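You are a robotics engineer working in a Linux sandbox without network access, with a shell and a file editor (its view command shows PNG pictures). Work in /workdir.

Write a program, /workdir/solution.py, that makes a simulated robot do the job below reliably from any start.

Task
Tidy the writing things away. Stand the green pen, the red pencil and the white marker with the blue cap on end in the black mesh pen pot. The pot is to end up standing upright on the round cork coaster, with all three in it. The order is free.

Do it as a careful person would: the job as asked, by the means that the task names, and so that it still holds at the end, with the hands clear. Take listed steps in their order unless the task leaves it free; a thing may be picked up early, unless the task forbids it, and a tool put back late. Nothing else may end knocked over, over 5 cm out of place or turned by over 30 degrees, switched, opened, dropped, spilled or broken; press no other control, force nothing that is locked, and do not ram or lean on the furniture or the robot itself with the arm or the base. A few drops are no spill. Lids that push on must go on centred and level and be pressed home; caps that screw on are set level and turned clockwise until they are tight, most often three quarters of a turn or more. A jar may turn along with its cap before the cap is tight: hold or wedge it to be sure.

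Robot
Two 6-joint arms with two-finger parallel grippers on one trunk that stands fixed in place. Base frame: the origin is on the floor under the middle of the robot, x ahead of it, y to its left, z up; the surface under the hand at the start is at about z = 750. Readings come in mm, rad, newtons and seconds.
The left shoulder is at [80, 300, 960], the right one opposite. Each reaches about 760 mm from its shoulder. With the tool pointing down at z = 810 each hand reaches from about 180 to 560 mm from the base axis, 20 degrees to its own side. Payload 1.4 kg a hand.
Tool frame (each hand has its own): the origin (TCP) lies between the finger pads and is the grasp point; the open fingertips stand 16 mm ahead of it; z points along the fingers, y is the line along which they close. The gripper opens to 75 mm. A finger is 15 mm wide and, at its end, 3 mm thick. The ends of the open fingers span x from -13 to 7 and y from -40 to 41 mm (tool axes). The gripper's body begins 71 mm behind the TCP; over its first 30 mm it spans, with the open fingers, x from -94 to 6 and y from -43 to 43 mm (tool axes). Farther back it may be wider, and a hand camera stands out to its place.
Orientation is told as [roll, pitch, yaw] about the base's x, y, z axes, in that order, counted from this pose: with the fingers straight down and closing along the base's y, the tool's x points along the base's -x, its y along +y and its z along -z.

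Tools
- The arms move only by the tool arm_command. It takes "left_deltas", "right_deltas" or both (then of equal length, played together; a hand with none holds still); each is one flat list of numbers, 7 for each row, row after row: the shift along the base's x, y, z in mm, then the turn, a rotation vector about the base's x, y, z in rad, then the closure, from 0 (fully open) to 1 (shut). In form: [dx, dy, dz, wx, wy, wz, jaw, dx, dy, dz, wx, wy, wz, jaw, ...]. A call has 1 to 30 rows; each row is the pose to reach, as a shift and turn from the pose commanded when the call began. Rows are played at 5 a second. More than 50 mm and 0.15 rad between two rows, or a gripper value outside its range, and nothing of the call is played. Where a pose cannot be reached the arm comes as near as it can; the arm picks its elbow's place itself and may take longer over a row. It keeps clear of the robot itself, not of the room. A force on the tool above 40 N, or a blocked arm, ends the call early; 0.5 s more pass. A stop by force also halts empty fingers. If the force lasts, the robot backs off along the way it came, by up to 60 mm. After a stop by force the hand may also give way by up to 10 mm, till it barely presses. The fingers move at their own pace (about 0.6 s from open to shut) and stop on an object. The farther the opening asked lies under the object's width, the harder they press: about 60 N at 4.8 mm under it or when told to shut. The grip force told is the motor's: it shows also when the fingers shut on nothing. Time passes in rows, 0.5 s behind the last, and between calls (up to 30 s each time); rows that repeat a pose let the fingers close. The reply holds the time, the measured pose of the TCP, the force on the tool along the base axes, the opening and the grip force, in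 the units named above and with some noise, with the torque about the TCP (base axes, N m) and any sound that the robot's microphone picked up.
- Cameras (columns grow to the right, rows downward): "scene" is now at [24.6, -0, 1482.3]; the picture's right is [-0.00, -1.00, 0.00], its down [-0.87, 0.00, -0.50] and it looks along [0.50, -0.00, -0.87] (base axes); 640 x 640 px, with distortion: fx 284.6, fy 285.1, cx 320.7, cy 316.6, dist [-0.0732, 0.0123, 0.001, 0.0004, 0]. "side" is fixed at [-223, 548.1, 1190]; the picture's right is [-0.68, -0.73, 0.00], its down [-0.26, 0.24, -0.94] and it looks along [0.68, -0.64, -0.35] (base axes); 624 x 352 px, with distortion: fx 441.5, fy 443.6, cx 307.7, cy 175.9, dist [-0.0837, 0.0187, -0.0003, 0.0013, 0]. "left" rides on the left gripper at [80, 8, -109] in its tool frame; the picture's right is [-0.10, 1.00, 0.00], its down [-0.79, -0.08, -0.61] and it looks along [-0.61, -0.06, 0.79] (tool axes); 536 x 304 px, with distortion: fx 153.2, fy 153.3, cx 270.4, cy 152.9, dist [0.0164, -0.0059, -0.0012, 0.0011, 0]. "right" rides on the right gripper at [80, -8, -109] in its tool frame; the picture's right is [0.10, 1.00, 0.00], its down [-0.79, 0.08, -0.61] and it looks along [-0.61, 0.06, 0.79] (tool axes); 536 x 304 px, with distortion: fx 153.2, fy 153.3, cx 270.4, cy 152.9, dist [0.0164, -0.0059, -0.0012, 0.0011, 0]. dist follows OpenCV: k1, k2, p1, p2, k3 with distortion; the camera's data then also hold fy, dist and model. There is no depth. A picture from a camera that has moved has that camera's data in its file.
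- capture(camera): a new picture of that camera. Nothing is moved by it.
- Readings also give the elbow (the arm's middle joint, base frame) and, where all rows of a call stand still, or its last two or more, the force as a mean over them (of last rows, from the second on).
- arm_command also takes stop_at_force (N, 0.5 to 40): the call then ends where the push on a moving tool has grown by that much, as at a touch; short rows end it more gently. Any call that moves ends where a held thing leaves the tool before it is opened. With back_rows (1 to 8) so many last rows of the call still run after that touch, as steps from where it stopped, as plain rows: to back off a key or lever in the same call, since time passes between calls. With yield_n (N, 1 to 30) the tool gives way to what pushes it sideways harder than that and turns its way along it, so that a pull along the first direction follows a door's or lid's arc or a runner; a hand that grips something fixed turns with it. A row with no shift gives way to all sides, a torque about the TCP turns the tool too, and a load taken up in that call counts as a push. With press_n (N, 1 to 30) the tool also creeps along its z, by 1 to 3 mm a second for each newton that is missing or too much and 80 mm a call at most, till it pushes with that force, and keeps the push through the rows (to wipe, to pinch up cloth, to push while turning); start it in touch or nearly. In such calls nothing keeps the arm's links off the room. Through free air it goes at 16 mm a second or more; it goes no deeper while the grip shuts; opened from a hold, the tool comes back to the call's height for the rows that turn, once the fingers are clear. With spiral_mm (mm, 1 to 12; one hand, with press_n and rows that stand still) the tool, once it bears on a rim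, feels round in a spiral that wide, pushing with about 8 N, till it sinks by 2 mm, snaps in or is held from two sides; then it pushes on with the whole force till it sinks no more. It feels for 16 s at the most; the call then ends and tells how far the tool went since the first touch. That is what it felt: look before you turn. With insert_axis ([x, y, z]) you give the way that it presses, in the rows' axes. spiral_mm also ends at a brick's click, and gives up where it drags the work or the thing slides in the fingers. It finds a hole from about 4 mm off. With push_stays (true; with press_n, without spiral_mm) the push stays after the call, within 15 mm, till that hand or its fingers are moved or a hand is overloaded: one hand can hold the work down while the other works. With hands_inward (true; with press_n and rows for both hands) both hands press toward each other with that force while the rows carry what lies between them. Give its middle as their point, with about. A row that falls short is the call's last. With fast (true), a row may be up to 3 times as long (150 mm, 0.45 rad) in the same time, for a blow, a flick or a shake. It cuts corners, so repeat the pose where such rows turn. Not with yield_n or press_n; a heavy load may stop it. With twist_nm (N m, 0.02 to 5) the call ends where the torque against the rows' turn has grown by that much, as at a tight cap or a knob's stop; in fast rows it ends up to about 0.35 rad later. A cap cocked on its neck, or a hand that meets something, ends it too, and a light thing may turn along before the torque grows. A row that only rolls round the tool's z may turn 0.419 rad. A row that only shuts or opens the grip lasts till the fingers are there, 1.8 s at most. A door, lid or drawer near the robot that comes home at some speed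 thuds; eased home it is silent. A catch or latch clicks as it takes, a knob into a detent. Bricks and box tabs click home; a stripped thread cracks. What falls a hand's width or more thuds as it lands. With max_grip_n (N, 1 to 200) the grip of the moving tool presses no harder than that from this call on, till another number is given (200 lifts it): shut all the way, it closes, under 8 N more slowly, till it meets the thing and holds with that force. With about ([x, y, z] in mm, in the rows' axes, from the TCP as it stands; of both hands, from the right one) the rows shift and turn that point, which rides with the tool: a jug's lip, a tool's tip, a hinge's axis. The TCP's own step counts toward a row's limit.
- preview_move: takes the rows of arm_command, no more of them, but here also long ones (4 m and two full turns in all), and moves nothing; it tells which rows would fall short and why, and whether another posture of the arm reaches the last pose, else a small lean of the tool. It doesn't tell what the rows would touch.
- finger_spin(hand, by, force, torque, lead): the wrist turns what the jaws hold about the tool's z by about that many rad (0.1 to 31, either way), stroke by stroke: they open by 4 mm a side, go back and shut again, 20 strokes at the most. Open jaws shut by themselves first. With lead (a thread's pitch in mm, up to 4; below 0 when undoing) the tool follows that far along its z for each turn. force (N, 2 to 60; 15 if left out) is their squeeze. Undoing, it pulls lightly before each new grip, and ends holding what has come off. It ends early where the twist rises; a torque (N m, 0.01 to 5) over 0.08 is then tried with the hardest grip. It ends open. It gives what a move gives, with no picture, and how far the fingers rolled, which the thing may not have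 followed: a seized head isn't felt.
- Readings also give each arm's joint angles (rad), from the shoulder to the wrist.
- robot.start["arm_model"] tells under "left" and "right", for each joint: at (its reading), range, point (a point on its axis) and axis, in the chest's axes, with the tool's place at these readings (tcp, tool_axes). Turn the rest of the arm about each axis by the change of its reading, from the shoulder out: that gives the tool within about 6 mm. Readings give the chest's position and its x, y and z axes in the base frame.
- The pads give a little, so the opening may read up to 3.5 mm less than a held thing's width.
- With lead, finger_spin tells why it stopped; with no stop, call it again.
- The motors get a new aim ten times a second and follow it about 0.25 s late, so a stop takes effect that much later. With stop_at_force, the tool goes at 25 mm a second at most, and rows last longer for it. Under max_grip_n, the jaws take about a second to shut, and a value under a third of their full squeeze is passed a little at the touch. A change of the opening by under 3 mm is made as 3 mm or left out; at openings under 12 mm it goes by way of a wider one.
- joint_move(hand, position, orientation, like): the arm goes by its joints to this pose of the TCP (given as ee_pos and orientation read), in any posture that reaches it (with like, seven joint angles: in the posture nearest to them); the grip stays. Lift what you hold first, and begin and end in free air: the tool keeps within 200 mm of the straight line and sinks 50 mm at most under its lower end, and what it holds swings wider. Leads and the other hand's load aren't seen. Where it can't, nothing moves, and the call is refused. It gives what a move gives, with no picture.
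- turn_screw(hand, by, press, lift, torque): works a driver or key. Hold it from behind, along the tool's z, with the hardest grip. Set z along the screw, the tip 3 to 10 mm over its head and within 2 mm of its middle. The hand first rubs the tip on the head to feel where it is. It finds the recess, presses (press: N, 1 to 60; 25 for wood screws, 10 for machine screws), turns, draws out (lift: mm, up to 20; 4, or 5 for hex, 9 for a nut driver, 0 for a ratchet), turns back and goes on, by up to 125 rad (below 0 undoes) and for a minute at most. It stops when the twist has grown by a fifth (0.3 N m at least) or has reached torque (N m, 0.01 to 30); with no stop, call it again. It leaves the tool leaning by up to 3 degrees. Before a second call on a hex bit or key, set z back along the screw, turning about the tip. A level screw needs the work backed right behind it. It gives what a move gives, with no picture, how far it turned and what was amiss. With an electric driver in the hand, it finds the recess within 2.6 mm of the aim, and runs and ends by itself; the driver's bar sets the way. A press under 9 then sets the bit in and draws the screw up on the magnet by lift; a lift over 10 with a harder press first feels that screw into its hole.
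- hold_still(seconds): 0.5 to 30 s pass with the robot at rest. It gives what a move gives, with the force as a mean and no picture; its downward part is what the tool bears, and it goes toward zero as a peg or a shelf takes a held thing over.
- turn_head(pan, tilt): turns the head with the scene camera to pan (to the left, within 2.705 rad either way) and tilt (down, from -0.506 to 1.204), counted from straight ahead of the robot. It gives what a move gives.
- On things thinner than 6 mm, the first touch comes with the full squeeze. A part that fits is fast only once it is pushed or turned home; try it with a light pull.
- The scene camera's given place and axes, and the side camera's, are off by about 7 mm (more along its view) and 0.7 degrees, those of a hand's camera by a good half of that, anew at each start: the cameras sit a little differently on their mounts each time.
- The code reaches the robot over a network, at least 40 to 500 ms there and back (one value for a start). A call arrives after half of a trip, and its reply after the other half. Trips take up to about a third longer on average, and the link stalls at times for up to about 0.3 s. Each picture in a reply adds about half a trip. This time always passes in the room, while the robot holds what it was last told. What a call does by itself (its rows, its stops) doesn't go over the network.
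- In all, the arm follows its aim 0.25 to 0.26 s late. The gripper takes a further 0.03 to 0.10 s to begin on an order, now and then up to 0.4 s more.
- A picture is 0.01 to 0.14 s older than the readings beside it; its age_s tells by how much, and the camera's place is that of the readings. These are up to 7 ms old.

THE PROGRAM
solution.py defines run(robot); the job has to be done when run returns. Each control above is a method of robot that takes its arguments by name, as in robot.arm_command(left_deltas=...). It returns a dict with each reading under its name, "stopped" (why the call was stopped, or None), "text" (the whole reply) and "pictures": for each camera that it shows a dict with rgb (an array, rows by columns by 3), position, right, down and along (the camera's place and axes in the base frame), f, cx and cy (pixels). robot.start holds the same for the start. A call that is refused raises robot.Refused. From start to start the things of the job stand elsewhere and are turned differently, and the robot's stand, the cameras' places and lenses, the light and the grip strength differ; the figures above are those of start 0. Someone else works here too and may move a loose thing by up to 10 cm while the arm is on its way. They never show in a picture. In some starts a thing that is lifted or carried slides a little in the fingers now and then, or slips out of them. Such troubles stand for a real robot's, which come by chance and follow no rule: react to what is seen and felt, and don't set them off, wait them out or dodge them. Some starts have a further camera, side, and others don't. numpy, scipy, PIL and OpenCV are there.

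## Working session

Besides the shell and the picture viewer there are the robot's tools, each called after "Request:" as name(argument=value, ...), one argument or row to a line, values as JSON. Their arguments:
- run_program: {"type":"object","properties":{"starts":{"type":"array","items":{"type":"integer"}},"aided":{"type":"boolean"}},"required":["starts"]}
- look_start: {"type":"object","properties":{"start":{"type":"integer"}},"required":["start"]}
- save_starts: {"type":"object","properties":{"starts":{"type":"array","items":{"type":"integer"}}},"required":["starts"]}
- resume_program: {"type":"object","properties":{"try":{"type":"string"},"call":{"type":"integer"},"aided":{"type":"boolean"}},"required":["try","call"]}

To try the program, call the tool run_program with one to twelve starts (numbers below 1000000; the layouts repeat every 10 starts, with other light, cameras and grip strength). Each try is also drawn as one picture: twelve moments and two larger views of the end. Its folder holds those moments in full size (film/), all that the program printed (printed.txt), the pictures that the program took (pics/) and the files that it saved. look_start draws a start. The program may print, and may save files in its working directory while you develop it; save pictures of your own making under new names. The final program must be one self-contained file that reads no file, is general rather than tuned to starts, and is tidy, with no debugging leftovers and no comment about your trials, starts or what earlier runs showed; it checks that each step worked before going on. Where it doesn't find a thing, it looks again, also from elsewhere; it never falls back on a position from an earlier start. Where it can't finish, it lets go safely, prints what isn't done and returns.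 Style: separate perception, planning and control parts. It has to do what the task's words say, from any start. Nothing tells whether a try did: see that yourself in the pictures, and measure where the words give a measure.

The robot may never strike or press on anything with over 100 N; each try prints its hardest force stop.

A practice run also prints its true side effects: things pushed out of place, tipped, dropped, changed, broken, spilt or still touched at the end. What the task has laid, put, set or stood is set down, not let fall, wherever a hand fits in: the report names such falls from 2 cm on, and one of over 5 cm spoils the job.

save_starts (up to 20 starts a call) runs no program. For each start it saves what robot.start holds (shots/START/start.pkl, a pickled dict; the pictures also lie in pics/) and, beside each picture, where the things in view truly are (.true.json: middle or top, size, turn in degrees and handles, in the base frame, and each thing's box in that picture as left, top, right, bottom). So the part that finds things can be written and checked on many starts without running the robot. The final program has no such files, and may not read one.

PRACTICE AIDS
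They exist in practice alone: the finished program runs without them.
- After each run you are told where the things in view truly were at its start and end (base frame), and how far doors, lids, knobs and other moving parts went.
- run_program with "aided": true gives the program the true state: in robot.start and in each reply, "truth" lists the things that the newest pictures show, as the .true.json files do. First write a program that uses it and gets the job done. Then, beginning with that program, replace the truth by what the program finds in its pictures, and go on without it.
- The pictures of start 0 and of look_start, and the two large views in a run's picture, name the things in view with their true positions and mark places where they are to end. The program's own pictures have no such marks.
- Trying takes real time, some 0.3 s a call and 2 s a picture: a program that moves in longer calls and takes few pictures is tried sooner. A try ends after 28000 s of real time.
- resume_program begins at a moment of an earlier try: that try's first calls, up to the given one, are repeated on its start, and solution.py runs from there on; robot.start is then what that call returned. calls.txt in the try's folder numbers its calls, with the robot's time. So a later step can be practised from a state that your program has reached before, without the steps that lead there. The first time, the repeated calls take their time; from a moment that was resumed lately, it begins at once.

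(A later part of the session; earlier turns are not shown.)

```bash
cd /workdir && cat src/g_control.py src/f_plan.py
```

```text
# ======================================================================
# Control: the arms and the cameras
# ======================================================================

class Setback(Exception):
    """A step did not work out; the job looks at the desk again and plans anew."""


@dataclass(frozen=True)
class Pace:
    """The most that a row may shift and turn."""
    shift: float
    angle: float


BRISK, LADEN, GENTLE = Pace(38, 0.11), Pace(28, 0.1), Pace(13, 0.05)


class Arm:
    """Moves one hand to true poses, making up for the joints' friction and for the error of their readings.

    The lead is how far each joint's command lies beyond its reading.
    """

    FRICTION_LEAD = np.array([4, 9, 6.5, 6.5, 5.5, 5]) / 1000
    TOUCH_LEAD = 7.0
    MOST_ROWS, ROW_SHIFT, ROW_TURN = 27, 48.0, 0.145

    def __init__(self, robot, hand):
        start = robot.start
        self.robot, self.hand = robot, hand
        self.kin = Kinematics(start["arm_model"][hand], start["chest position"])
        read = Pose(np.array(start[f"{hand}_ee_pos"], float),
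                    Rotation.from_euler("xyz", start[f"{hand}_orientation"]).as_matrix() @ TOOL_DOWN)
        view = View(start["pictures"][hand])
        self.model = HandModel(self.kin, read.inverse() @ view.pose)
        self.half_field = 0.88 * view.size / 2 / view.focal
        self.readings, self.lead = self.kin.posture(start[f"{hand}_joint angles"]), np.zeros(6)
        self.width, self.opening = float(start[f"{hand}_gripper_width"]), OPEN
        self.held = None

    @property
    def pose(self):
        return self.model.tool(self.readings)

    @property
    def posture(self):
        return self.kin.solve(self.pose)[0]

    @property
    def spheres(self):
        return self.kin.spheres(self.posture, self.width)

    @property
    def load(self):
        return None if self.held is None else self.held.spheres

    def play(self, commands, **options):
        """Sends commanded postures as rows, with the present opening, and takes in the readings."""
        origin, poses = self.kin.pose(self.readings + self.lead), self.kin.pose(commands)
        rows = [float(value) for k in range(len(commands)) for value in (*origin.step_to(poses[k]), 1 - self.opening / OPEN)]
        try:
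            reply = self.robot.arm_command(**{f"{self.hand}_deltas": rows}, **options)
        except self.robot.Refused as refusal:
            raise Setback(f"the {self.hand} arm's move was refused: {refusal}") from refusal
        self.width = float(reply[f"{self.hand}_gripper_width"])
        self.readings = self.kin.posture(reply[f"{self.hand}_joint angles"])
        self.lead = np.clip(commands[-1] - self.readings, -self.FRICTION_LEAD, self.FRICTION_LEAD)
        if reply["stopped"]:
            self.lead = np.zeros(6)
            raise Setback(f"the {self.hand} arm was stopped: {reply['stopped']}")

    def stay(self, rows, **options):
        """Holds the posture, without the push that a touch has left."""
        lead = np.clip(self.lead, -self.FRICTION_LEAD, self.FRICTION_LEAD)
        self.play(np.tile(self.readings + lead, (rows, 1)), **options)

    def readings_at(self, posture):
        """What the motors will read when the arm truly has this posture."""
        readings = posture
        for _ in range(3):
            readings = readings + np.clip(posture - self.kin.solve(self.model.tool(readings))[0], -0.15, 0.15)
        return readings

    def commands_for(self, path, way, count):
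        """Commands for so many rows along a path of wanted readings, with an easy start and end."""
        time = np.linspace(0, 1, count + 1)
        wanted = resampled(path, way, way[-1] * (time - 0.1 * np.sin(2 * np.pi * time)))
        lead, commands = self.lead, [self.readings + self.lead]
        for before, after in zip(wanted, wanted[1:]):
            lead = np.clip(lead + 12 * (after - before), -self.FRICTION_LEAD, self.FRICTION_LEAD)
            commands.append(after + lead)
        return np.array(commands)

    def follow(self, path, pace):
        """Goes along true postures that begin where the arm is."""
        path = subdivided(path, 8)
        way = way_along(self.kin, path, pace.shift / pace.angle)
        share = (way / way[-1])[:, None]
        path = path + (1 - share) * (self.readings - path[0]) + share * (self.readings_at(path[-1]) - path[-1])
        for count in itertools.count(int(1.45 * way[-1] / pace.shift) + 2):
            commands = self.commands_for(path, way, count)
            if np.diff(way_along(self.kin, commands, self.ROW_SHIFT / self.ROW_TURN)).max() < self.ROW_SHIFT:
                break
        for rows in np.array_split(commands[1:], -(-count // self.MOST_ROWS)):
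            self.play(rows)

    def slide(self, goal, pace=GENTLE, tolerance=None):
        """Goes straight to a true pose, and again while it misses by more than the tolerance."""
        for _ in range(1 if tolerance is None else 3):
            postures, margin = self.kin.solve(straight(self.pose, goal))
            if margin[1:].min() < min(margin[0], 0) - 0.07:
                raise Setback(f"the {self.hand} arm cannot go straight on from here")
            self.follow(postures, pace)
            if tolerance is not None and self.miss(goal) < tolerance:
                break

    def miss(self, goal):
        return norm(self.pose.step_to(goal) * np.repeat([1, 70], 3))

    def touch_down(self, direction=-UP):
        """Creeps on until the fingers, or what they hold, bear lightly on something."""
        self.stay(11, press_n=2, insert_axis=[float(value) for value in direction])
        pressed = self.kin.pose(self.readings + self.lead).shifted(self.TOUCH_LEAD * direction)
        self.lead = self.kin.solve(pressed)[0] - self.readings

    def grip(self, force):
        self.opening = 0.0
        self.stay(7, max_grip_n=force)

    def open(self, width):
        self.opening, self.held = width, None
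        self.stay(4)


class Eyes:
    """Takes pictures and gives them as views whose poses hold in the desk map's frame."""

    def __init__(self, robot, arms):
        self.robot, self.arms = robot, arms
        self.head_step = np.zeros(6)
        self.desk = None

    def picture(self, camera):
        return View(self.robot.capture(camera=camera)["pictures"][camera])

    def hide_robot(self, view, own=None):
        for arm in self.arms.values():
            tool, width = arm.pose, round(arm.width)
            if arm is own:
                view.hide_behind([tool.apply(part) for part in hand_parts(width, camera=False)], 2)
            else:
                links = [np.linspace(*bone, 4)[:, None] + 36 * OCTAHEDRON for bone in arm.kin.bones(arm.posture)]
                view.hide_behind([tool.apply(part) for part in hand_parts(width)] + [link.reshape(-1, 3) for link in links], 4)

    def head(self):
        view = self.picture("scene")
        view.pose = view.pose.nudged(self.head_step)
        self.hide_robot(view)
        return view

    def hand(self, arm):
        """The view of a hand's camera, or None if the desk's grain does not tell where it is."""
        view, model = self.picture(arm.hand), arm.model
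        readings = arm.kin.solve(view.pose @ model.given_mount.inverse())[0]
        arm.readings, arm.lead = readings, arm.lead + arm.readings - readings
        if arm.opening > 25 and len(model.mount_shifts) < 7:
            shift = mount_shift(view, model.given_mount, arm.width)
            model.mount_shifts += [] if shift is None else [shift]
        view.pose = model.camera(readings)
        self.hide_robot(view, arm)
        fix = self.desk.locate(view, view.pose)
        if fix is None:
            return None
        model.learn(readings, fix)
        view.pose = fix.pose
        return view

    def look(self, *arms):
        """The views of these hands that can be placed, and the head's."""
        return [view for view in map(self.hand, arms) if view] + [self.head()]

    def map_desk(self, head, coaster):
        """Maps the desk without the coaster, whose raised edge would mislead a match."""
        self.desk = DeskMap(head)
        for place in (coaster, find_coaster([head], desk_places(self.desk))):
            if place is not None:
                self.desk.keep(norm(self.desk.points - place) > COASTER_RADIUS + 16)

    def survey(self, coaster=None):
        """Views of all three cameras, after which the head's pose is refined and the desk mapped anew."""
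        head = self.head()
        self.map_desk(head, coaster)
        views = {arm: self.hand(arm) for arm in self.arms.values()}
        step = head_correction([arm.model for arm in views], head.pose, self.head_step)
        self.head_step, head.pose = self.head_step + step, head.pose.nudged(step)
        self.map_desk(head, coaster)
        for arm, view in views.items():
            if view:
                view.pose = arm.model.fixes[-1].pose
        return [view for view in views.values() if view] + [head]


# ======================================================================
# Planning: free space and routes
# ======================================================================

class Space:
    """Where one arm may move: over the front strip of the desk, clear of things and of the other arm."""

    ROUTE_MARGIN = 22.0
    LEVELS, DEPTHS = (790, 800, 880, 910), (350, 420, 420, 355)

    def __init__(self, kin, desk, things, other_arm):
        self.kin, self.desk = kin, desk
        self.obstacles = np.concatenate([things, other_arm + [0, 0, 0, 12]]).astype(np.float32)
        self.extra_depth = max(0.0, float(np.max(desk.depth(things[:, :3]), initial=0)) - 320)

    def room(self, points):
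        """How far points are from what stands at the back of the desk, and from the robot's stand."""
        back = np.interp(points[..., 2], self.LEVELS, self.DEPTHS) + self.extra_depth - self.desk.depth(points)
        shelf = np.maximum(points[..., 0] - 135, points[..., 2] - 897)
        return np.minimum(np.minimum(back, shelf), norm(points[..., :2]) - 70)

    def ball_clearance(self, centres, radii, floor):
        apart = cdist(centres.reshape(-1, 3), self.obstacles[:, :3]) - self.obstacles[:, 3]
        gaps = np.minimum(apart.min(1).reshape(centres.shape[:-1]), centres[..., 2] - floor)
        return np.min(gaps - radii, -1)

    def clearance(self, q, width, load=None, floor=DESK_Z):
        """The least gap at each of the postures q, with a load given as spheres in the tool frame."""
        pose, balls = self.kin.pose(q), self.kin.balls(q)[:, 2:]
        corners = pose.apply(hand_corners(round(width)))
        local = (self.obstacles[:, :3] - pose.p[:, None].astype(np.float32)) @ pose.R.astype(np.float32)
        elbow, foot = self.kin.links(q)[0][1][:, None], self.kin.base - 60 * UP
        gaps = [np.min(hand_distance(local, width) - self.obstacles[:, 3], 1),
                np.min(np.minimum(self.room(corners), corners[..., 2] - floor), 1),
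                np.min(segment_distance(corners, foot, elbow), 1) - 55,
                np.min(self.room(balls), 1) - self.kin.LINK_RADIUS,
                self.ball_clearance(balls, self.kin.LINK_RADIUS, DESK_Z)]
        if load is not None:
            gaps.append(self.ball_clearance(pose.apply(load[:, :3]), load[:, 3], floor))
        return np.min(gaps, 0)

    def detours(self, start, goal):
        """Paths by way of two postures each, the straight one among them."""
        def raised(q, heights):
            pose = self.kin.pose(q)
            postures, margin = self.kin.solve(Pose(pose.p + heights[:, None] * UP, np.tile(pose.R, (len(heights), 1, 1))))
            return np.where(margin[:, None] > -0.05, postures, q)

        random, count = np.random.default_rng(6), 500
        size = np.linspace(0, 1, count)
        ends = [raised(q, 170 * random.uniform(0, 1, count) * np.minimum(6 * size, 1)) for q in (start, goal)]
        vias = [a + (b - a) * random.uniform(0, 0.5, (count, 1)) * random.integers(2, size=(count, 1))
                + 0.45 * size[:, None] ** 2 * random.normal(size=(count, 6)) for a, b in (ends, ends[::-1])]
        low, high = np.minimum.reduce([self.kin.limits[0], start, goal]), np.maximum.reduce([self.kin.limits[1], start, goal])
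        return np.stack(np.broadcast_arrays(start, *np.clip(vias, low, high), goal), 1)

    def route(self, start, goal, width, load=None):
        """A short path of postures that keeps its margin, or nears obstacles only as its ends do; or None."""
        paths = self.detours(start, goal)
        middles = self.kin.pose(subdivided(paths, 4)).p
        legs = norm(np.diff(paths, axis=1) * [2, 2, 1.5, 1, 1, 0.7]).sum(1)
        cost = 150 * legs + norm(np.diff(middles, axis=1)).sum(1)
        if load is not None:
            cost += np.mean(4 * np.maximum(70 - self.desk.depth(middles), 0) + middles[..., 2], 1)
        at_start, at_goal = self.clearance(np.array([start, goal]), width, load)
        best = (-6.0, None)
        for path in paths[np.argsort(cost)]:
            fine, way = evenly(self.kin, path, 14.0)
            wanted = np.minimum(np.minimum(at_start + 0.1 * way, at_goal + 0.1 * (way[-1] - way)), self.ROUTE_MARGIN)
            spare = np.min(self.clearance(fine, width, load) - wanted)
            if spare > -1.5:
                return path
            best = max(best, (spare, path), key=lambda found: found[0])
        return best[1]


def subdivided(path, parts):
    """Paths of postures with each leg cut into so many parts."""
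    shares = np.arange(parts)[:, None] / parts
    legs = path[..., :-1, None, :] + shares * np.diff(path, axis=-2)[..., None, :]
    return np.concatenate([legs.reshape(path.shape[:-2] + (-1, 6)), path[..., -1:, :]], -2)


def way_along(kin, path, lever):
    """How far the hand has gone at each posture; a turn counts with the given lever."""
    pose = kin.pose(path)
    turns = norm(rotvec(pose.R[1:] @ np.swapaxes(pose.R[:-1], 1, 2)))
    return np.r_[0, np.cumsum(np.maximum(norm(np.diff(pose.p, axis=0)), lever * turns) + 1e-6)]


def resampled(path, way, wanted):
    return np.column_stack([np.interp(wanted, way, joint) for joint in path.T])


def evenly(kin, path, spacing):
    """A path's postures at even steps of the hand, and the way up to each."""
    path = subdivided(path, 8)
    way = way_along(kin, path, 130)
    wanted = np.linspace(0, way[-1], int(way[-1] / spacing) + 2)
    return resampled(path, way, wanted), wanted


def straight(start, goal, count=7):
    """Poses along the straight line between two."""
    steps = np.linspace(0, 1, count)[:, None] * start.step_to(goal)
    return Pose(start.p + steps[:, :3], turn(steps[:, 3:]) @ start.R)


def reach_and_clearance(space, poses, width, floor=DESK_Z):
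    """For stacks of poses that an arm passes in turn: the postures, the least margin and the least clearance."""
    postures, margins = map(np.array, zip(*map(space.kin.solve, poses)))
    margin, clearance = margins.min(0), np.full(margins.shape[1], -50.0)
    reached = np.flatnonzero(margin > 0)
    for batch in np.array_split(reached, len(reached) // 150 + 1):
        if len(batch):
            clearance[batch] = np.min([space.clearance(q[batch], width, floor=floor) for q in postures], 0)
    return postures, margin, clearance


# ======================================================================
# Planning: picking, standing and laying rods
# ======================================================================

HOVER = 55.0


@dataclass(frozen=True)
class Grasp:
    """A rod in a hand's tool frame, and the opening with which the hand comes to it."""
    hand: str
    held: Rod
    width: float

    def pose(self, rod):
        """The tool's pose that has the rod, lying on the desk, in this grasp."""
        R = frame(rod.axis, -UP) @ frame(self.held.axis, UP).T
        return Pose(rod.back - R @ self.held.back, R)


def hovering(kin, pose, height=HOVER):
    """The pose lifted; near the end of the arm's reach also drawn in a little."""
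    inward = at_height(kin.base - pose.p, 0)
    return pose.shifted(height * (UP + 0.6 * ramp(norm(inward), 400, 500)[..., None] * unit(inward)))


def skimming(pose, kind):
    """The pose lifted until the fingertips just clear the rod."""
    return pose.shifted((2 * kind.radius + 4) * UP)


def between_pads(points):
    """Whether points of the tool frame lie between the ends of the fingers."""
    x, z = points[..., 0], points[..., 2]
    return (z < 16) & (z > -25) & (x < 6) & (x > -6 - 0.89 * (16 - z))


def holds(kind, stations):
    """The ways to take a lying rod at these stations, with the fingertips on the desk."""
    for station, tilt, sign in itertools.product(stations, np.radians([-30, -20, -10, 0, 10, 18, 25]), (1, -1)):
        axis, down = sign * np.array([np.cos(tilt), 0, np.sin(tilt)]), np.array([-np.sin(tilt), 0, np.cos(tilt)])
        line = (np.max(FINGERTIP @ down) - kind.radius) * down + np.arange(-50, 50, 0.5)[:, None] * axis
        pinched = line[between_pads(line)]
        if len(pinched) >= 22:
            grip = pinched[np.argmin(np.abs(pinched[:, 0] - max(pinched[:, 0].mean(), -6)))]
            yield Rod(kind, grip - station * axis, axis)


def pick_merit(space, grasp, rod):
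    """How good a grasp is to reach and to hold; None if it cannot be reached."""
    pose = grasp.pose(rod)
    poses = [pose, skimming(pose, rod.kind), hovering(space.kin, pose)]
    _, (margin,), (clearance,) = reach_and_clearance(space, [pose[None] for pose in poses], grasp.width, -np.inf)
    if clearance < 3:
        return None
    tips = pose.apply([[0, side * (grasp.width / 2 + 1), 16] for side in (-1, 1)])
    pinched = np.sum(between_pads(grasp.held.at(np.arange(rod.kind.length))))
    return (0.6 * min(clearance, 15) + 25 * min(margin, 0.25) + 5 * space.desk.bare(tips).mean()
            + 0.4 * grasp.width + 0.5 * min(pinched, 19))


@dataclass(frozen=True)
class Insertion:
    """Tool poses with the rod over the pot, on its floor, and after letting go; params is what they came from."""
    hover: Pose
    seated: Pose
    away: Pose
    params: np.ndarray
    merit: float


def release_width(kind):
    return 2 * kind.radius + 14


def insertion_poses(scene, held, params):
    """Tool poses and the rod's clearance for: azimuth, lean, the lean's side, and the offset at half height."""
    azimuth, lean, side = params[:, :3].T
    lean, kind = np.clip(lean, 0.07, 0.45), held.kind
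    top, foot = sorted(held.ends, key=norm)
    up = np.cos(lean)[:, None] * UP + np.sin(lean)[:, None] * heading(azimuth + side)
    R = frame(up, heading(azimuth)) @ frame(unit(top - foot), UP).T
    middle = scene.pot + at_height(params[:, 3:], POT_HEIGHT / 2)
    on_floor, at_mouth, over_mouth = (middle + up * (level - POT_HEIGHT / 2) / up[:, 2:]
                                      for level in (POT_FLOOR + 1, POT_HEIGHT, POT_HEIGHT + 24))
    gap = POT_INSIDE - np.maximum(norm((on_floor - scene.pot)[:, :2]), norm((at_mouth - scene.pot)[:, :2]))
    for rod in scene.potted.values():
        apart = segment_distance(rod.spheres[:, :3], on_floor[:, None], (over_mouth + 60 * up)[:, None])
        gap = np.minimum(gap, apart.min(1) - rod.kind.radius + 2)
    seated = Pose(on_floor - R @ foot, R)
    away = seated.shifted(-55 * R[..., 2] + 8 * UP)
    return seated.shifted(over_mouth - on_floor), seated, away, gap - kind.radius


def plan_insertion(space, scene, held, like=None, rounds=5):
    """The best way to stand the held rod in the pot, close to the insertion like if given; or None."""
    def merit(params, thorough=True):
        hover, seated, away, gap = insertion_poses(scene, held, params)
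        value = np.minimum(gap, 11) + 0.1 * gap - 3 * params[:, 2] ** 2 - 12 * np.abs(params[:, 1] - 0.28)
        if like is not None:
            value -= 5 * np.minimum(norm(wrapped(params - like.params)[:, :3] * [1, 2, 0.5]), 1)
        if not thorough:
            margin = np.min([space.kin.solve(pose)[1] for pose in (hover, seated, away)], 0)
            return value + 25 * np.minimum(margin, 0.25) - 100 * (margin <= 0)
        poses = [seated, seated.shifted(0.3 * (hover.p - seated.p)), hover, away]
        _, margin, clearance = reach_and_clearance(space, poses, release_width(held.kind))
        return value + 25 * np.minimum(margin, 0.25) + 0.8 * np.minimum(clearance, 14) - 100 * ((clearance < 1) | (gap < 0))

    random, count = np.random.default_rng(7), 2500
    seeds = np.column_stack([random.uniform(-np.pi, np.pi, count), random.uniform(0.1, 0.42, count),
                             random.normal(0, 0.5, count), random.normal(0, 9, (count, 2))])
    seeds = seeds[np.argsort(-merit(seeds, False) + random.normal(0, 2, count))[:30 + 20 * rounds]]
    seeds = seeds if like is None else np.vstack([seeds, like.params])
    params, value = climb(merit, seeds, np.array([0.15, 0.05, 0.2, 4, 4]), rounds, keep=5, brood=12)
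    if value < -40:
        return None
    hover, seated, away, _ = insertion_poses(scene, held, params[None])
    return Insertion(hover[0], seated[0], away[0], params, value)


def ranked_grasps(spaces, rod, stations, failed):
    """Reachable grasps of a lying rod with their merits; those like the failed ones count less."""
    ranked = []
    for hand, held in itertools.product(HANDS, holds(rod.kind, stations)):
        for slack in (24, 14):
            grasp = Grasp(hand, held, 2 * rod.kind.radius + slack)
            merit = pick_merit(spaces[hand], grasp, rod)
            if merit is not None:
                alike = sum(other.held.kind == rod.kind and norm(other.held.back - held.back) < 25 for other in failed)
                ranked.append((merit - 5 * alike, grasp))
                break
    return sorted(ranked, key=lambda entry: -entry[0])


def plan_potting(spaces, scene, rod, failed):
    """The best grasp of a lying rod together with an insertion for it, or None."""
    plans = []
    for merit, grasp in ranked_grasps(spaces, rod, rod.kind.grips, failed):
        insertion = plan_insertion(spaces[grasp.hand], scene, grasp.held, rounds=1)
        if insertion:
            kin = spaces[grasp.hand].kin
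            change = norm(kin.solve(grasp.pose(rod))[0] - kin.solve(insertion.hover)[0])
            plans.append((merit + insertion.merit - 2 * change, grasp, insertion))
    return max(plans, key=lambda plan: plan[0])[1:] if plans else None


def plan_laying(space, held, near):
    """A tool pose that lays the held rod on free desk in the neighbourhood of near, or None."""
    places = desk_places(space.desk)
    places = places[(np.abs(space.desk.depth(places) - 160) < 90) & (norm(places[:, :2] - near[:2]) < 330)]
    random = np.random.default_rng(8)
    places = places[random.integers(len(places), size=900)]
    tilt = np.clip(np.arctan(held.axis[2] / held.axis[0]), -0.55, 0.45)
    R = frame(heading(random.uniform(-np.pi, np.pi, len(places))), -UP) @ frame(np.array([np.cos(tilt), 0, np.sin(tilt)]), UP).T
    lowest = min(np.min(FINGERTIP @ R[0, 2]), np.min(held.ends @ R[0, 2]) - held.kind.radius)
    poses = Pose(at_height(places - R @ held.middle, DESK_Z - lowest), R)
    postures, margin, clearance = reach_and_clearance(space, [poses, hovering(space.kin, poses)], release_width(held.kind), -np.inf)
    along = poses.apply(held.spheres[:, :3])
    gap = np.minimum(clearance, space.ball_clearance(along, held.kind.radius, -np.inf))
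    merit = (np.minimum(gap, 55) + 60 * np.minimum(margin, 0.25) - 0.15 * norm(places[:, :2] - near[:2])
             + 30 * space.desk.bare(along).mean(1) + 0.5 * np.minimum(space.desk.depth(along).min(1), 90))
    merit[gap < 5] = -np.inf
    return poses[np.argmax(merit)] if np.isfinite(merit.max()) else None


# ======================================================================
# Planning: carrying the pot, and looking on
# ======================================================================

RIM_WIDTH, RIM_DEPTH, RIM_APPROACH, POT_LIFT = 22.0, 14.0, 80.0, 18.0


@dataclass(frozen=True)
class Carry:
    """A hand's grip on the pot's wall (the tool, from the pot's underside), and where and how far turned it ends."""
    hand: str
    grip: Pose
    goal: np.ndarray
    twist: float
    merit: float

    def pose(self, pot, share=0.0):
        return Pose(pot, turn(share * self.twist * UP)) @ self.grip


def backed(pose, distance):
    """The pose drawn back along the fingers."""
    return pose.shifted(-distance * pose.R[..., 2])


def pot_outline(pot):
    return np.concatenate([pot + circle(POT_RADIUS, 6) + level * UP for level in (0, POT_HEIGHT)])


def plan_carry(hand, space, bare_space, scene, goal, like=None):
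    """The best way for a hand to take the pot by its wall and bring it to goal, or None.

    space has the pot among its obstacles, bare_space has not.
    """
    side, tilt, flip = all_pairings(np.arange(48) * np.pi / 24, np.radians(np.arange(-50, 51, 10)), (1, -1))
    outward = heading(side)
    ahead = np.sin(tilt)[:, None] * np.cross(UP, outward) - np.cos(tilt)[:, None] * UP
    R = np.roll(frame(flip[:, None] * outward, ahead), 1, -1)
    grips = Pose((POT_RADIUS - 1.5) * outward + (POT_HEIGHT - RIM_DEPTH) * UP, R)
    poses = [grips.shifted(scene.pot - back * ahead) for back in (0, 25, 50, RIM_APPROACH)]
    _, margin, clearance = reach_and_clearance(space, poses, RIM_WIDTH)
    merit = np.minimum(clearance, 8) * 2 + 25 * np.minimum(margin, 0.25) - 5 * tilt ** 2
    if scene.potted:
        rods = np.concatenate([rod.spheres for rod in scene.potted.values()])
        merit += 0.6 * np.minimum(np.min([np.min(hand_distance((rods[:, :3] - pose.p[:, None]) @ R, RIM_WIDTH) - rods[:, 3], 1)
                                          for pose in poses], 0), 22)
    if like is not None:
        merit -= 8 * np.minimum(norm(rotvec(R @ like.grip.R.T)), 1)
    taken = np.flatnonzero(clearance > 1)
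    taken, twist = all_pairings(taken[np.argsort(-merit[taken])[:90]], np.arange(-1.6, 1.7, 0.4))
    poses = []
    for share, lift, back in ((0, POT_LIFT, 0), (0.33, POT_LIFT, 0), (0.67, POT_LIFT, 0), (1, 0, 0), (1, 0, RIM_APPROACH)):
        turned = axis_turns(2, share * twist)
        offsets = np.einsum("nij,nj->ni", turned, grips.p[taken] - back * ahead[taken])
        poses.append(Pose(scene.pot + share * (goal - scene.pot) + lift * UP + offsets, turned @ R[taken]))
    _, margin, clearance = reach_and_clearance(bare_space, poses, RIM_WIDTH)
    merit = np.where(clearance > 3, merit[taken] + 25 * np.minimum(margin, 0.25) - 2.5 * np.abs(twist), -np.inf)
    if not np.isfinite(merit).any():
        return None
    best = np.argmax(merit)
    return Carry(hand, grips[taken[best]], goal, float(twist[best]), float(merit[best]))


def in_sight(eyes, points, blockers):
    """Whether no sphere stands between each eye and each of its points."""
    apart = segment_distance(blockers[:, :3], eyes[..., None, None, :], points[..., None, :])
    return np.all(apart > blockers[:, 3], -1)


def plan_lookout(space, mount, half_field, targets, blockers, now, distance=250.0):
    """Postures from which a hand's camera sees the targets past the blockers, and enough desk; the best first."""
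    def visible(tool, points):
        local = (points - tool.p[:, None]) @ tool.R
        seen = (local - mount.p) @ mount.R
        inside = np.all(np.abs(seen[..., :2]) < half_field * seen[..., 2:], -1)
        return inside & in_sight(mount.p, local, hand_spheres(OPEN)[:-2] - [0, 0, 0, 3])

    random, count = np.random.default_rng(9), 9000
    centre = targets.mean(0)
    rise = random.uniform(0.45, 1.15, count)[:, None]
    back = np.cos(rise) * heading(random.uniform(-np.pi, np.pi, count)) + np.sin(rise) * UP
    eye = centre + back * distance * random.uniform(0.75, 1.45, (count, 1))
    ahead = unit(-back + random.normal(0, 0.35, (count, 3)) - 0.3 * UP)
    R = np.roll(frame(ahead, random.normal(size=(count, 3))), 2, -1)
    tool = Pose(eye - R @ mount.p, R)
    postures, margin = space.kin.solve(tool)
    taken = np.flatnonzero(margin > 0.03)[:1500]
    taken = taken[np.argsort(-visible(tool[taken], targets).mean(1), kind="stable")[:350]]
    if not len(taken):
        return postures[taken]
    tool, eye, postures = tool[taken], eye[taken], postures[taken]
    seen = np.mean(visible(tool, targets) & in_sight(eye, targets, blockers), 1)
    wood = space.desk.points[::16, ::16][space.desk.mask[::16, ::16] > 0]
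    wood = wood[np.argsort(norm(wood - centre))[:150]]
    grain = np.sum(visible(tool, wood) & (norm(wood - eye[:, None]) < 430), 1)
    from_head = segment_distance(space.kin.balls(postures)[:, -8:, None], space.desk.eye, targets).min(1) > 55
    baseline = norm(np.cross(unit(eye - centre), unit(space.desk.eye - centre)))
    clearance = space.clearance(postures, OPEN)
    merit = (60 * seen + 0.4 * np.minimum(grain, 70) + 8 * from_head.mean(1) + 20 * baseline + 0.3 * np.minimum(clearance, 55)
             - 0.08 * np.abs(norm(eye - centre) - distance) - 3 * norm(postures - now))
    good = np.flatnonzero((clearance > 22) & (seen > 0.4))
    return postures[good[np.argsort(-merit[good])]]


def parking_pose(hand):
    """A pose near the shoulder, out of the head camera's way, that faces the desk."""
    side = 1 if hand == "left" else -1
    return Pose(np.array([280.0, 310.0 * side, 985.0]), turn([-0.35 * side, -0.22, 0]) @ TOOL_DOWN)
```

```bash
cd /workdir && cat src/d_things.py src/c_desk.py
```

```text
# ======================================================================
# Perception: finding the things in located pictures
# ======================================================================

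@lru_cache(None)
def band_stations(kind):
    """For each band, places along the rod with their lengths; negative just beyond its ends."""
    stations = []
    for colour, start, end, radius, weight in kind.bands:
        count = int(np.ceil((end - start) / 2.5))
        inside = start + (np.arange(count) + 0.5) * (end - start) / count
        beyond = np.array([s for s in (start - 4, start - 2, end + 2, end + 4)
                           if not any(c == colour and a - 3 < s < b + 3 and a != start for c, a, b, _, _ in kind.bands)])
        lengths = np.r_[np.full(count, (end - start) / count), np.full(len(beyond), -2.0)]
        stations.append((colour, np.r_[inside, beyond], lengths, radius, weight))
    return stations


def rod_match(view, kind, backs, axes, pot=None):
    """For many poses of a rod: a score, the length of its telling colour that is seen, and that is in view."""
    score, seen, in_view = np.zeros((3, len(backs)))
    axes, side = axes[:, None], unit(np.cross(axes, backs - view.pose.p))[:, None]
    for colour, s, lengths, radius, weight in band_stations(kind):
        points = backs[:, None] + s[:, None] * axes
        cosine = np.sum(unit(points - view.pose.p) * axes, -1)
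        slant = np.sqrt(np.maximum(1 - cosine ** 2, 0.05))
        points = points + (0.8 * radius * cosine / slant)[..., None] * axes
        pixels = view.project(points)
        outline = view.project(points + radius * side) - pixels
        half, across = np.minimum(norm(outline), 30)[..., None], unit(outline)
        inner, outer = np.maximum(0.8 * half - 1.0, 0.25 * half) * across, (1.1 * half + 1.2) * across
        mark = view.marks["reddish or glare" if colour == "reddish" and pot is None else colour]
        core = (sample(mark, pixels) + sample(mark, pixels + inner) + sample(mark, pixels - inner)) / 3
        flank = (sample(mark, pixels + outer) + sample(mark, pixels - outer)) / 2
        shown = view.sees(points, pixels) * slant
        doubt = 0.25 if pot is None else np.where(behind_mesh(view, points, pot), 0.05, 0.2)
        gain = np.where(lengths > 0, core - 0.7 * flank - doubt, core - flank)
        score += weight * np.sum(shown * gain * lengths, 1)
        if colour == kind.bands[0][0]:
            seen += np.sum(shown * np.clip(2 * (core - flank), 0, 1) * lengths.clip(0), 1)
            in_view += np.sum(shown * lengths.clip(0), 1)
    return score, seen, in_view


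def behind_mesh(view, points, pot):
    """Whether the pot's wall stands between the camera and points in or near the pot."""
    sight = view.pose.p - points
    below = pot[2] + POT_HEIGHT - points[..., 2]
    crossing = points + sight * (below / np.maximum(sight[..., 2], 1))[..., None]
    return (below > 0) & (norm(crossing[..., :2] - pot[:2]) > POT_INSIDE)


@dataclass(frozen=True)
class Sighting:
    """A rod as found, with its score and how many mm of its colour each view saw and could have seen."""
    rod: Rod
    score: float
    seen: np.ndarray
    in_view: np.ndarray

    def convincing(self, length, share):
        return self.seen.max() >= length and self.seen.sum() >= share * self.in_view.sum()


def fit_rod(views, kind, poses, seeds, sigma, penalty, pot=None):
    """The best rod among those that poses(parameters) gives; plain colours count as far as the telling one backs them."""
    def score(params):
        total, seen, _ = np.sum([rod_match(view, kind, *poses(params), pot) for view in views], 0)
        return np.minimum(total, 0.2 * total + 1.6 * seen + 10) - penalty(params)

    params, value = climb(score, seeds, np.array(sigma, float), rounds=11)
    backs, axes = poses(params[None])
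    _, seen, in_view = np.array([rod_match(view, kind, backs, axes, pot) for view in views])[..., 0].T
    return Sighting(Rod(kind, backs[0], axes[0]), value, seen, in_view)


def moved_penalty(backs, axes, near):
    """What it counts against these poses that they are not that of the rod near."""
    if near is None:
        return 0.0
    fronts = backs + near.kind.length * axes
    return 15 * ramp(np.maximum(norm(backs - near.ends[0]), norm(fronts - near.ends[1])), 6, 30)


def find_lying(views, kind, within, near=None):
    """A rod that lies on the desk where within(points) holds; only close to the rod near, if given."""
    level, random = DESK_Z + kind.radius, np.random.default_rng(2)
    colour = kind.bands[0][0]
    places = np.concatenate([np.arange(start, end) for c, start, end, _, _ in kind.bands if c == colour])
    seeds = [np.empty((0, 3))] if near is None else [[[*near.middle[:2], bearing(near.axis)]]]
    for view in views:
        pixels = np.argwhere(view.marks[colour] > 0.35)[:, ::-1]
        points = view.onto_level(pixels, level)
        points = points[within(points) & (near is None or norm(points - near.middle) < 260)]
        if len(points) < 5:
            continue
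        points = points[np.unique(np.rint(points[:, :2] / 3), axis=0, return_index=True)[1]]
        first = points[random.integers(len(points), size=900)]
        around = cKDTree(points).query_ball_point(first, 0.7 * kind.length)
        second = points[[random.choice(found) for found in around]]
        angle = bearing(second - first) + np.pi * random.integers(2, size=len(first))
        middle = first + (kind.length / 2 - random.choice(places, len(first)))[:, None] * heading(angle)
        seeds.append(np.column_stack([middle[:, :2], angle]))
    seeds = np.concatenate(seeds)
    if not len(seeds):
        return None

    def poses(params):
        axes = heading(params[:, 2])
        return at_height(params, level) - axes * kind.length / 2, axes

    def search(seeds):
        return fit_rod(views, kind, poses, seeds, (3, 3, 0.04), lambda params: moved_penalty(*poses(params), near))

    found = search(seeds)
    offsets = np.arange(-kind.length / 2, kind.length / 2, 3.0)
    turned = np.column_stack([found.rod.at(kind.length / 2 + offsets)[:, :2], np.full_like(offsets, bearing(-found.rod.axis))])
    found = max(found, search(turned), key=lambda f: f.score)
    return found if found.convincing(25 if near is None else 12, 0.45) and found.score > 15 else None


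def find_potted(views, kind, pot, near=None):
    """A rod that stands on the pot's floor and comes out through its mouth, or None; in doubt, as the rod near does."""
    room, random = POT_INSIDE - kind.radius + 1.5, np.random.default_rng(3)
    floor, rise = pot[2] + POT_FLOOR + 0.4 * kind.radius, POT_HEIGHT - POT_FLOOR - 0.4 * kind.radius
    foot = heading(random.uniform(0, 2 * np.pi, 2500)) * room * random.uniform(0, 1, (2500, 1)) ** 0.35
    mouth = heading(random.uniform(0, 2 * np.pi, 2500)) * room * random.uniform(0, 1, (2500, 1)) ** 0.15
    seeds = np.column_stack([foot[:, :2], mouth[:, :2]])

    def search(back_down):
        def poses(params):
            feet = at_height(pot[:2] + params[:, :2], floor)
            axes = unit(at_height(params[:, 2:] - params[:, :2], rise))
            return (feet, axes) if back_down else (feet + axes * kind.length, -axes)

        def penalty(params):
            outside = np.maximum(norm(params.reshape(-1, 2, 2)) - room, 0)
            return 4 * np.sum(outside ** 2, 1) + moved_penalty(*poses(params), near)

        return fit_rod(views, kind, poses, seeds, (4, 4, 3, 3), penalty, pot)

    found = max(search(True), search(False), key=lambda f: f.score)
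    return found if found.convincing(12, 0.2) and found.score > 10 else None


def find_held(views, tool, held, pot):
    """The rod in the fingers, which may have slid or swung from where it was held; or None."""
    station = -held.back @ held.axis
    across = np.cross(held.axis, [0, 1, 0])
    spread = np.array([5, 4, 3.5, 0.15, 0.035])

    def poses(params):
        along, out, aside, swing, skew = params.T[..., None]
        axes = unit(np.cos(swing) * held.axis + np.sin(swing) * across + skew * [0, 1, 0])
        backs = held.at(station) + out * across + aside * [0, 1, 0] - (station + along) * axes
        return tool.apply(backs), axes @ tool.R.T

    random = np.random.default_rng(5)
    seeds = random.normal(size=(3000, 5)) * spread * random.choice([0.4, 1.5, 4], (3000, 1)) ** [1, 0, 0, 1, 0]
    found = fit_rod(views, held.kind, poses, seeds, spread * [0.7, 0.5, 0.5, 0.2, 0.5],
                    lambda params: np.log1p((params / spread) ** 2) @ [4, 4.5, 4.5, 2, 4.5], pot)
    return found if found.convincing(4, 0.25) and found.score > 15 else None


RIM_BAND, FOOT_BAND = (39.0, 92.0, 2.0, 5.5), (38.8, 4.0, 2.0, 8.0)


def band_outline(view, pots, ring, band):
    """Where a band (radius, level, thickness, height) of the pot shows: pixels, outward normals, half widths.

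    A pot is given by its place and by how far its axis leans toward x and y.
    """
    radius, level, thickness, height = band
    axis = unit(at_height(pots[:, 3:], 1.0))[:, None]
    middle = pots[:, None, :3] + level * axis
    points = middle + radius * (ring - np.sum(ring * axis, -1)[..., None] * UP)
    pixels = view.project(points)
    outward = unit(np.roll(pixels, -1, 1) - np.roll(pixels, 1, 1))[..., ::-1] * [1, -1]
    outward *= np.sign(np.sum(outward * (pixels - view.project(middle)), -1))[..., None]
    half = sum(np.abs(np.sum((view.project(points + reach / 2) - pixels) * outward, -1))
               for reach in (thickness * ring, height * axis))
    return pixels, outward, np.minimum(half, 20)[..., None]


def pot_match(view, pots, count):
    """How well the dark rim and the dark foot of a pot show at these places, and the share in view."""
    ring = circle(1.0, count)

    def edge(pixels, outward, half):
        inner = sample(view.shade, pixels + np.maximum(half - 0.9, 0) * outward)
        outer = sample(view.shade, pixels + (half + 1.0) * outward)
        shown = view.uncovered(pixels)
        return np.mean([shown * np.clip(inner - outer, -0.4, 0.7) * ramp(inner, 0.2, 0.7), shown], -1)

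    pixels, outward, half = band_outline(view, pots, ring, RIM_BAND)
    rim = edge(pixels, outward, half) + edge(pixels, -outward, half)
    match, shown = 0.3 * rim + 0.4 * edge(*band_outline(view, pots, ring, FOOT_BAND))
    floor = view.project(pots[:, None, :3] + circle(24.0, 8) + POT_FLOOR * UP)
    filled = view.uncovered(floor) * (ramp(sample(view.shade, floor), 0.3, 0.7) - 0.6)
    return 2 * match + 0.3 * filled.mean(1), shown


def fit_pot(views, pots, seeds, sigma, penalty=None):
    """The best pot among those that pots(parameters) gives, if it is plain to see."""
    def score(params, count=48):
        total = sum(pot_match(view, pots(params), count)[0] for view in views)
        return total - penalty(params) if penalty else total

    if len(seeds) > 600:
        seeds = seeds[np.argsort(-score(seeds, 12))[:600]]
    pot = pots(climb(score, seeds, np.array(sigma, float))[0][None])
    match, shown = np.array([pot_match(view, pot, 48) for view in views])[..., 0].T
    fit_pot.last = (match, shown)
    return pot[0] if shown.max() > 0.45 and match.sum() > 0.45 * shown.sum() else None


def find_pot(views, places, ground):
    """The middle of the underside of a pot that stands near one of the places, or None."""
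    def pots(params):
        return np.column_stack([params, ground(params), np.zeros_like(params)])

    pot = fit_pot(views, pots, places[:, :2], (2, 2))
    return None if pot is None else pot[:3]


def find_carried_pot(views, near):
    """A pot in the air close to the place near: its place and its lean, or None."""
    spread = np.array([6, 6, 6, 0.05, 0.05])
    seeds = np.random.default_rng(4).normal(size=(2500, 5)) * spread
    return fit_pot(views, lambda params: params + np.r_[near, 0, 0], seeds, spread / 3,
                   lambda params: 0.004 * norm(params / spread) ** 2)


def behind_pot(view, points, pot):
    """Whether the pot stands between the camera and points on the desk."""
    sight = view.pose.p - points
    foot, mouth = (points + sight * np.maximum(level - points[..., 2:], 0) / sight[..., 2:]
                   for level in (pot[2], pot[2] + POT_HEIGHT))
    return segment_distance(pot[:2], foot[..., :2], mouth[..., :2]) < POT_RADIUS + 2


def coaster_match(view, places, count, pot):
    """How well the edge of a cork disc shows at these places, and the share of it in view."""
    light, red, blue = np.moveaxis(blur(view.colour, 0.6), -1, 0)
    cork = 1.2 * light - 8 * red
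    plain = ramp(np.abs(red - 0.25), 0.22, 0.12) * ramp(np.abs(blue + 0.53), 0.36, 0.22)
    ring = circle(1.0, count)
    gap = (1.5 + 0.9 * view.pixel_size(places))[:, None, None]
    inner, outer = (view.project(places[:, None] + (COASTER_RADIUS + side * gap) * ring) for side in (-1, 1))
    shown = view.uncovered(inner) & view.uncovered(outer) & (sample(view.marks["dark"], inner) < 0.5)
    if pot is not None:
        shown &= ~behind_pot(view, places[:, None] + COASTER_RADIUS * ring, pot)
    step = np.clip(sample(cork, inner) - sample(cork, outer), -0.6, 1.0)
    sharpness = ramp(view.pixel_size(places), 5.0, 1.5)
    step *= sample(plain, inner) * ramp(sample(red, outer), 0.55, 0.45)
    return np.mean(shown * (step - 0.25), 1) * sharpness, shown.mean(1) * sharpness


def find_coaster(views, seeds, pot=None):
    """The middle of the coaster's top, near one of the seeds, or None.  The pot may hide a part of it."""
    def match(params, count=72):
        places = at_height(params, DESK_Z + COASTER_HEIGHT)
        return np.sum([coaster_match(view, places, count, pot) for view in views], 0)

    seeds = seeds[:, :2]
    if len(seeds) > 600:
        seeds = seeds[np.argsort(-match(seeds, 16)[0])[:600]]
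    place, score = climb(lambda params: match(params)[0], seeds, np.full(2, 2.0), rounds=7)
    find_coaster.last = match(place[None])[:, 0]
    return at_height(place, DESK_Z + COASTER_HEIGHT) if score > 0.06 + 0.1 * match(place[None])[1, 0] else None


def within_reach(desk, points):
    """Whether points lie over the strip of the desk where the things of the job can be."""
    depth = desk.depth(points)
    return (depth > -70) & (depth < 400) & (norm(points[..., :2]) < 820) & (np.abs(points[..., 1]) < 560)


def places_around(point, reach, step):
    return point + level_grid((-reach, -reach), (reach + 0.1, reach + 0.1), step, 0).reshape(-1, 3)


def desk_places(desk):
    places = desk.points[::2, ::2].reshape(-1, 3)
    return places[within_reach(desk, places) & (desk.depth(places) > 10)]


def read_scene(views, desk, last):
    """All that the views show.  A coaster that does not show is presumed under the pot, if it was last seen there."""
    pot = find_pot(views, desk_places(desk), last.ground)
    scene = Scene(coaster=find_coaster(views, desk_places(desk), pot))
    if pot is not None:
        if scene.coaster is None and last.coaster is not None and norm(pot - last.coaster) < COASTER_RADIUS:
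            scene.coaster, scene.coaster_presumed = last.coaster, True
        scene.pot = find_pot(views, places_around(pot, 10, 2), scene.ground)
    for kind in KINDS:
        lying = find_lying(views, kind, lambda points: within_reach(desk, points))
        potted = None if scene.pot is None else find_potted(views, kind, scene.pot)
        if lying and scene.pot is not None and segment_distance(scene.pot, *lying.rod.ends) < POT_RADIUS - 8:
            lying = None
        if potted and not (lying and lying.score > potted.score):
            scene.potted[kind] = potted.rod
        elif lying:
            scene.lying[kind] = lying.rod
    return scene


# ======================================================================
# Perception: the desk's grain as a map that tells where a hand camera is
# ======================================================================

@dataclass(frozen=True)
class Fix:
    """A hand camera's pose from a match, and how the match depends on a step of the head camera.

    The pose would step by follows @ step; the misfit would grow by step' stiffness step - 2 pull' step.
    """
    pose: Pose
    match: float = 0.0
    follows: np.ndarray = None
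    stiffness: np.ndarray = None
    pull: np.ndarray = None


class DeskMap:
    """The bare wood as the head camera sees it; hand pictures are matched against it."""

    LOW, HIGH, STEP = (120.0, -700.0), (900.0, 700.0), 2.0
    PATCH, SEARCH = 16, 26
    COARSEST_PIXEL = 7.0

    def __init__(self, view):
        self.eye, self.points = view.pose.p, level_grid(self.LOW, self.HIGH, self.STEP, DESK_Z)
        self.grain, self.mask = self.read_grain(self.layers(view), view, view.pose, self.points)
        self.edge_point, self.inward = self.front_edge(view)
        self.keep(self.depth(self.points) > 2)

    def keep(self, part):
        self.grain, self.mask = self.grain * part, self.mask * part

    def front_edge(self, view):
        """A point of the desk's front edge and the level direction from there onto the desk."""
        near = self.points[(np.abs(self.points[..., 1]) < 380) & (self.points[..., 0] < 760)][::7]
        pixels = view.project(near)
        colour = sample(view.colour, pixels)
        top = (sample(view.wood, pixels) > 0.5) * ramp(colour[:, 0], -0.5, -0.2)
        floor = ramp(colour[:, 0], -0.35, -0.65)
        best = (-np.inf, None, None)
        for inward in heading(np.radians(np.arange(-50, 50.5, 1.0))):
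            bins = ((near @ inward + 400) / 3).astype(int)
            votes = np.bincount(bins, (top - floor) * view.uncovered(pixels), 500)
            rise = np.correlate(votes, np.r_[-np.linspace(0.3, 1, 20), np.linspace(1, 0.3, 20)], "same")
            best = max(best, (rise.max(), (3 * np.argmax(rise) - 400) * inward, inward), key=lambda b: b[0])
        return best[1:]

    def depth(self, points):
        """How far behind the desk's front edge these points lie."""
        return (points - self.edge_point) @ self.inward

    def bare(self, points):
        """One where there is bare wood under these points, else zero."""
        return sample(self.mask, (points[..., :2] - self.LOW) / self.STEP)

    @staticmethod
    def layers(view):
        return np.dstack([blur(view.colour[..., 0], 0.5), view.wood * (view.free_depth > 4990)])

    def read_grain(self, layers, view, pose, points):
        seen = sample(layers, view.project(points, pose))
        reach = points - pose.p
        span = (reach @ pose.R[:, 2]) ** 2 / view.focal[0] / np.abs(reach[..., 2])
        mask = ((seen[..., 1] > 0.95) & (span < self.COARSEST_PIXEL)).astype(np.float32)
        band = masked_blur(seen[..., 0], mask, 1.0) - masked_blur(seen[..., 0], mask, 5.0)
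        band /= np.sqrt(masked_blur(band * band, mask, 10.0) + 0.012 ** 2)
        return np.clip(band, -2.5, 2.5) * mask, mask

    @staticmethod
    def drift(points, origin):
        """How a seen desk point moves with each of the six parts of a camera's step."""
        v = points - origin
        motion = np.concatenate([np.broadcast_to(np.eye(3), (len(v), 3, 3)), np.cross(np.eye(3), v[:, None])], 1)
        return motion[..., :2] - motion[..., 2:] * (v[:, None, :2] / v[:, None, 2:])

    def vote(self, layers, view, guess, spread):
        """Poses near the guess under which most patches of grain agree with the map."""
        grain, mask = self.read_grain(layers, view, guess, self.points)
        n, s = self.PATCH, self.SEARCH
        rows, cols = all_pairings(np.arange(n, mask.shape[0] - n, 20), np.arange(n, mask.shape[1] - n, 20))
        filled = cv2.blur(mask * (self.depth(self.points) > -30), (2 * n, 2 * n))[rows, cols] > 0.5
        if filled.sum() < 4:
            return []
        rows, cols = rows[filled], cols[filled]
        nearest = np.argsort(norm(self.points[rows, cols] - guess.p))[:70]
        rows, cols = rows[nearest], cols[nearest]
        padded = np.pad(self.grain, n + s)
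        maps = np.array([cv2.matchTemplate(padded[r:r + 2 * (n + s), c:c + 2 * (n + s)],
                                           grain[r - n:r + n, c - n:c + n], cv2.TM_CCORR) for r, c in zip(rows, cols)])
        maps = np.pad(np.maximum(maps / (4 * n * n), 0) ** 2, ((0, 0), (1, 1), (1, 1)))
        centres, sigma = self.points[rows, cols], np.repeat(spread, 3)
        random = np.random.default_rng(0)
        steps = random.normal(size=(12000, 6)) * sigma
        for slack, shrink in ((5, 0.25), (3, 0.1), (1, 0.04), (1, 0.0)):
            turns, origin = turn(steps[:, 3:]), guess.p + steps[:, :3]
            rays = (centres - guess.p) @ np.swapaxes(turns, 1, 2)
            hits = origin[:, None] + rays * ((DESK_Z - origin[:, None, 2]) / rays[..., 2])[..., None]
            cell = np.clip(np.rint((hits - centres)[..., :2] / self.STEP) + s + 1, 0, 2 * s + 2).astype(int)
            tolerant = ndimage.maximum_filter(maps, (1, slack, slack))
            order = np.argsort(-tolerant[np.arange(len(maps)), cell[..., 1], cell[..., 0]].sum(1))
            if shrink:
                steps = np.repeat(steps[order[:150]], 30, 0)
                steps = steps + random.normal(size=steps.shape) * sigma * shrink
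        taken = []
        for k in order[:600]:
            if len(taken) < 3 and all(np.abs(cell[k] - cell[other]).mean() > 2 for other in taken):
                taken.append(k)
        return [Pose(origin[k], turns[k] @ guess.R) for k in taken]

    def polish(self, layers, view, pose, guess, rounds):
        """Gauss-Newton alignment of the picture's grain with the map's."""
        _, mask = self.read_grain(layers, view, pose, self.points)
        rows, cols = np.nonzero(mask * self.mask)
        if len(rows) < 2000:
            return Fix(pose)
        box = np.s_[max(rows.min() - 5, 0):rows.max() + 6, max(cols.min() - 5, 0):cols.max() + 6]
        points, known = self.points[box], self.grain[box]
        prior = np.repeat([1 / 10.0, 1 / 0.08], 3) ** 2
        for _ in range(rounds):
            grain, mask = self.read_grain(layers, view, pose, points)
            both = cv2.erode(mask * self.mask[box], np.ones((3, 3))) > 0
            if both.sum() < 1500:
                return Fix(pose)
            along_y, along_x = np.gradient(0.5 * (grain + known), self.STEP)
            weight = 0.55 * np.clip(blur(grain * known, 8.0)[both], 0.05, 0.8)
            slope = np.stack([along_x[both], along_y[both]], -1) * weight[:, None]
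            misfit = (grain - known)[both] * weight
            by_hand = np.einsum("nij,nj->ni", self.drift(points[both], pose.p), slope)
            normal = by_hand.T @ by_hand + np.diag(prior)
            step = np.linalg.solve(normal, by_hand.T @ misfit + prior * pose.step_to(guess))
            pose = pose.nudged(1.4 * step)
            if np.abs(step[:3]).max() < 0.03:
                break
        by_head = np.einsum("nij,nj->ni", self.drift(points[both], self.eye), slope)
        follows = np.linalg.solve(by_hand.T @ by_hand, by_hand.T @ by_head)
        left = by_head - by_hand @ follows
        return Fix(pose, float(np.corrcoef(grain[both], known[both])[0, 1]), follows, left.T @ left, -left.T @ misfit)

    def locate(self, view, guess):
        """The fix of a hand camera that is thought to be near guess, or None."""
        layers = self.layers(view)
        spreads = ((5.0, 0.025), (14.0, 0.05))
        best = Fix(guess)
        for pose in itertools.chain.from_iterable(self.vote(layers, view, guess, spread) for spread in spreads):
            best = max(best, self.polish(layers, view, pose, guess, 8), key=lambda fix: fix.match)
            if best.match > 0.55:
                break
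        best = self.polish(layers, view, best.pose, guess, 12)
        return best if best.match > 0.45 else None


FINGER_OUTLINE = np.array([[6.5, 8.9, -20], [6, 4.3, 0], [5.4, 2.4, 16], [5.4, -0.2, 16],
                           [-6, -0.2, 16], [-19.3, -0.2, 0], [-32, -0.2, -20]])


def mount_shift(view, mount, width):
    """How far (tool axes) a hand camera sits from its given mount, by the fingers' outline; or None."""
    bright = ramp(view.colour[..., 0], -1.0, -0.3)
    corners = np.array([(FINGER_OUTLINE + [0, width / 2, 0]) * [1, side, 1] for side in (-1, 1)])
    shares = np.linspace(0.05, 0.95, 10)[:, None]

    def contrast(shifts):
        pixels = view.project(corners - shifts[:, None, None], mount)
        edges = np.diff(pixels, axis=2)
        outward = unit(edges[..., ::-1] * [1, -1]) * np.array([1, -1])[:, None, None]
        spots = pixels[:, :, :-1, None] + shares * edges[:, :, :, None]
        rise = sum(sample(bright, spots + gap * outward[:, :, :, None])
                   - sample(bright, spots - gap * outward[:, :, :, None]) for gap in (0.6, 1.4))
        return np.sum(rise.mean(-1) / 2 * norm(edges), (1, 2)) / np.sum(norm(edges), (1, 2))

    seeds = np.column_stack(all_pairings(*[np.arange(-12, 12.1, 2.0)] * 3))
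    shift, clarity = climb(contrast, seeds, np.full(3, 1.2))
    return shift if clarity > 0.55 else None
```

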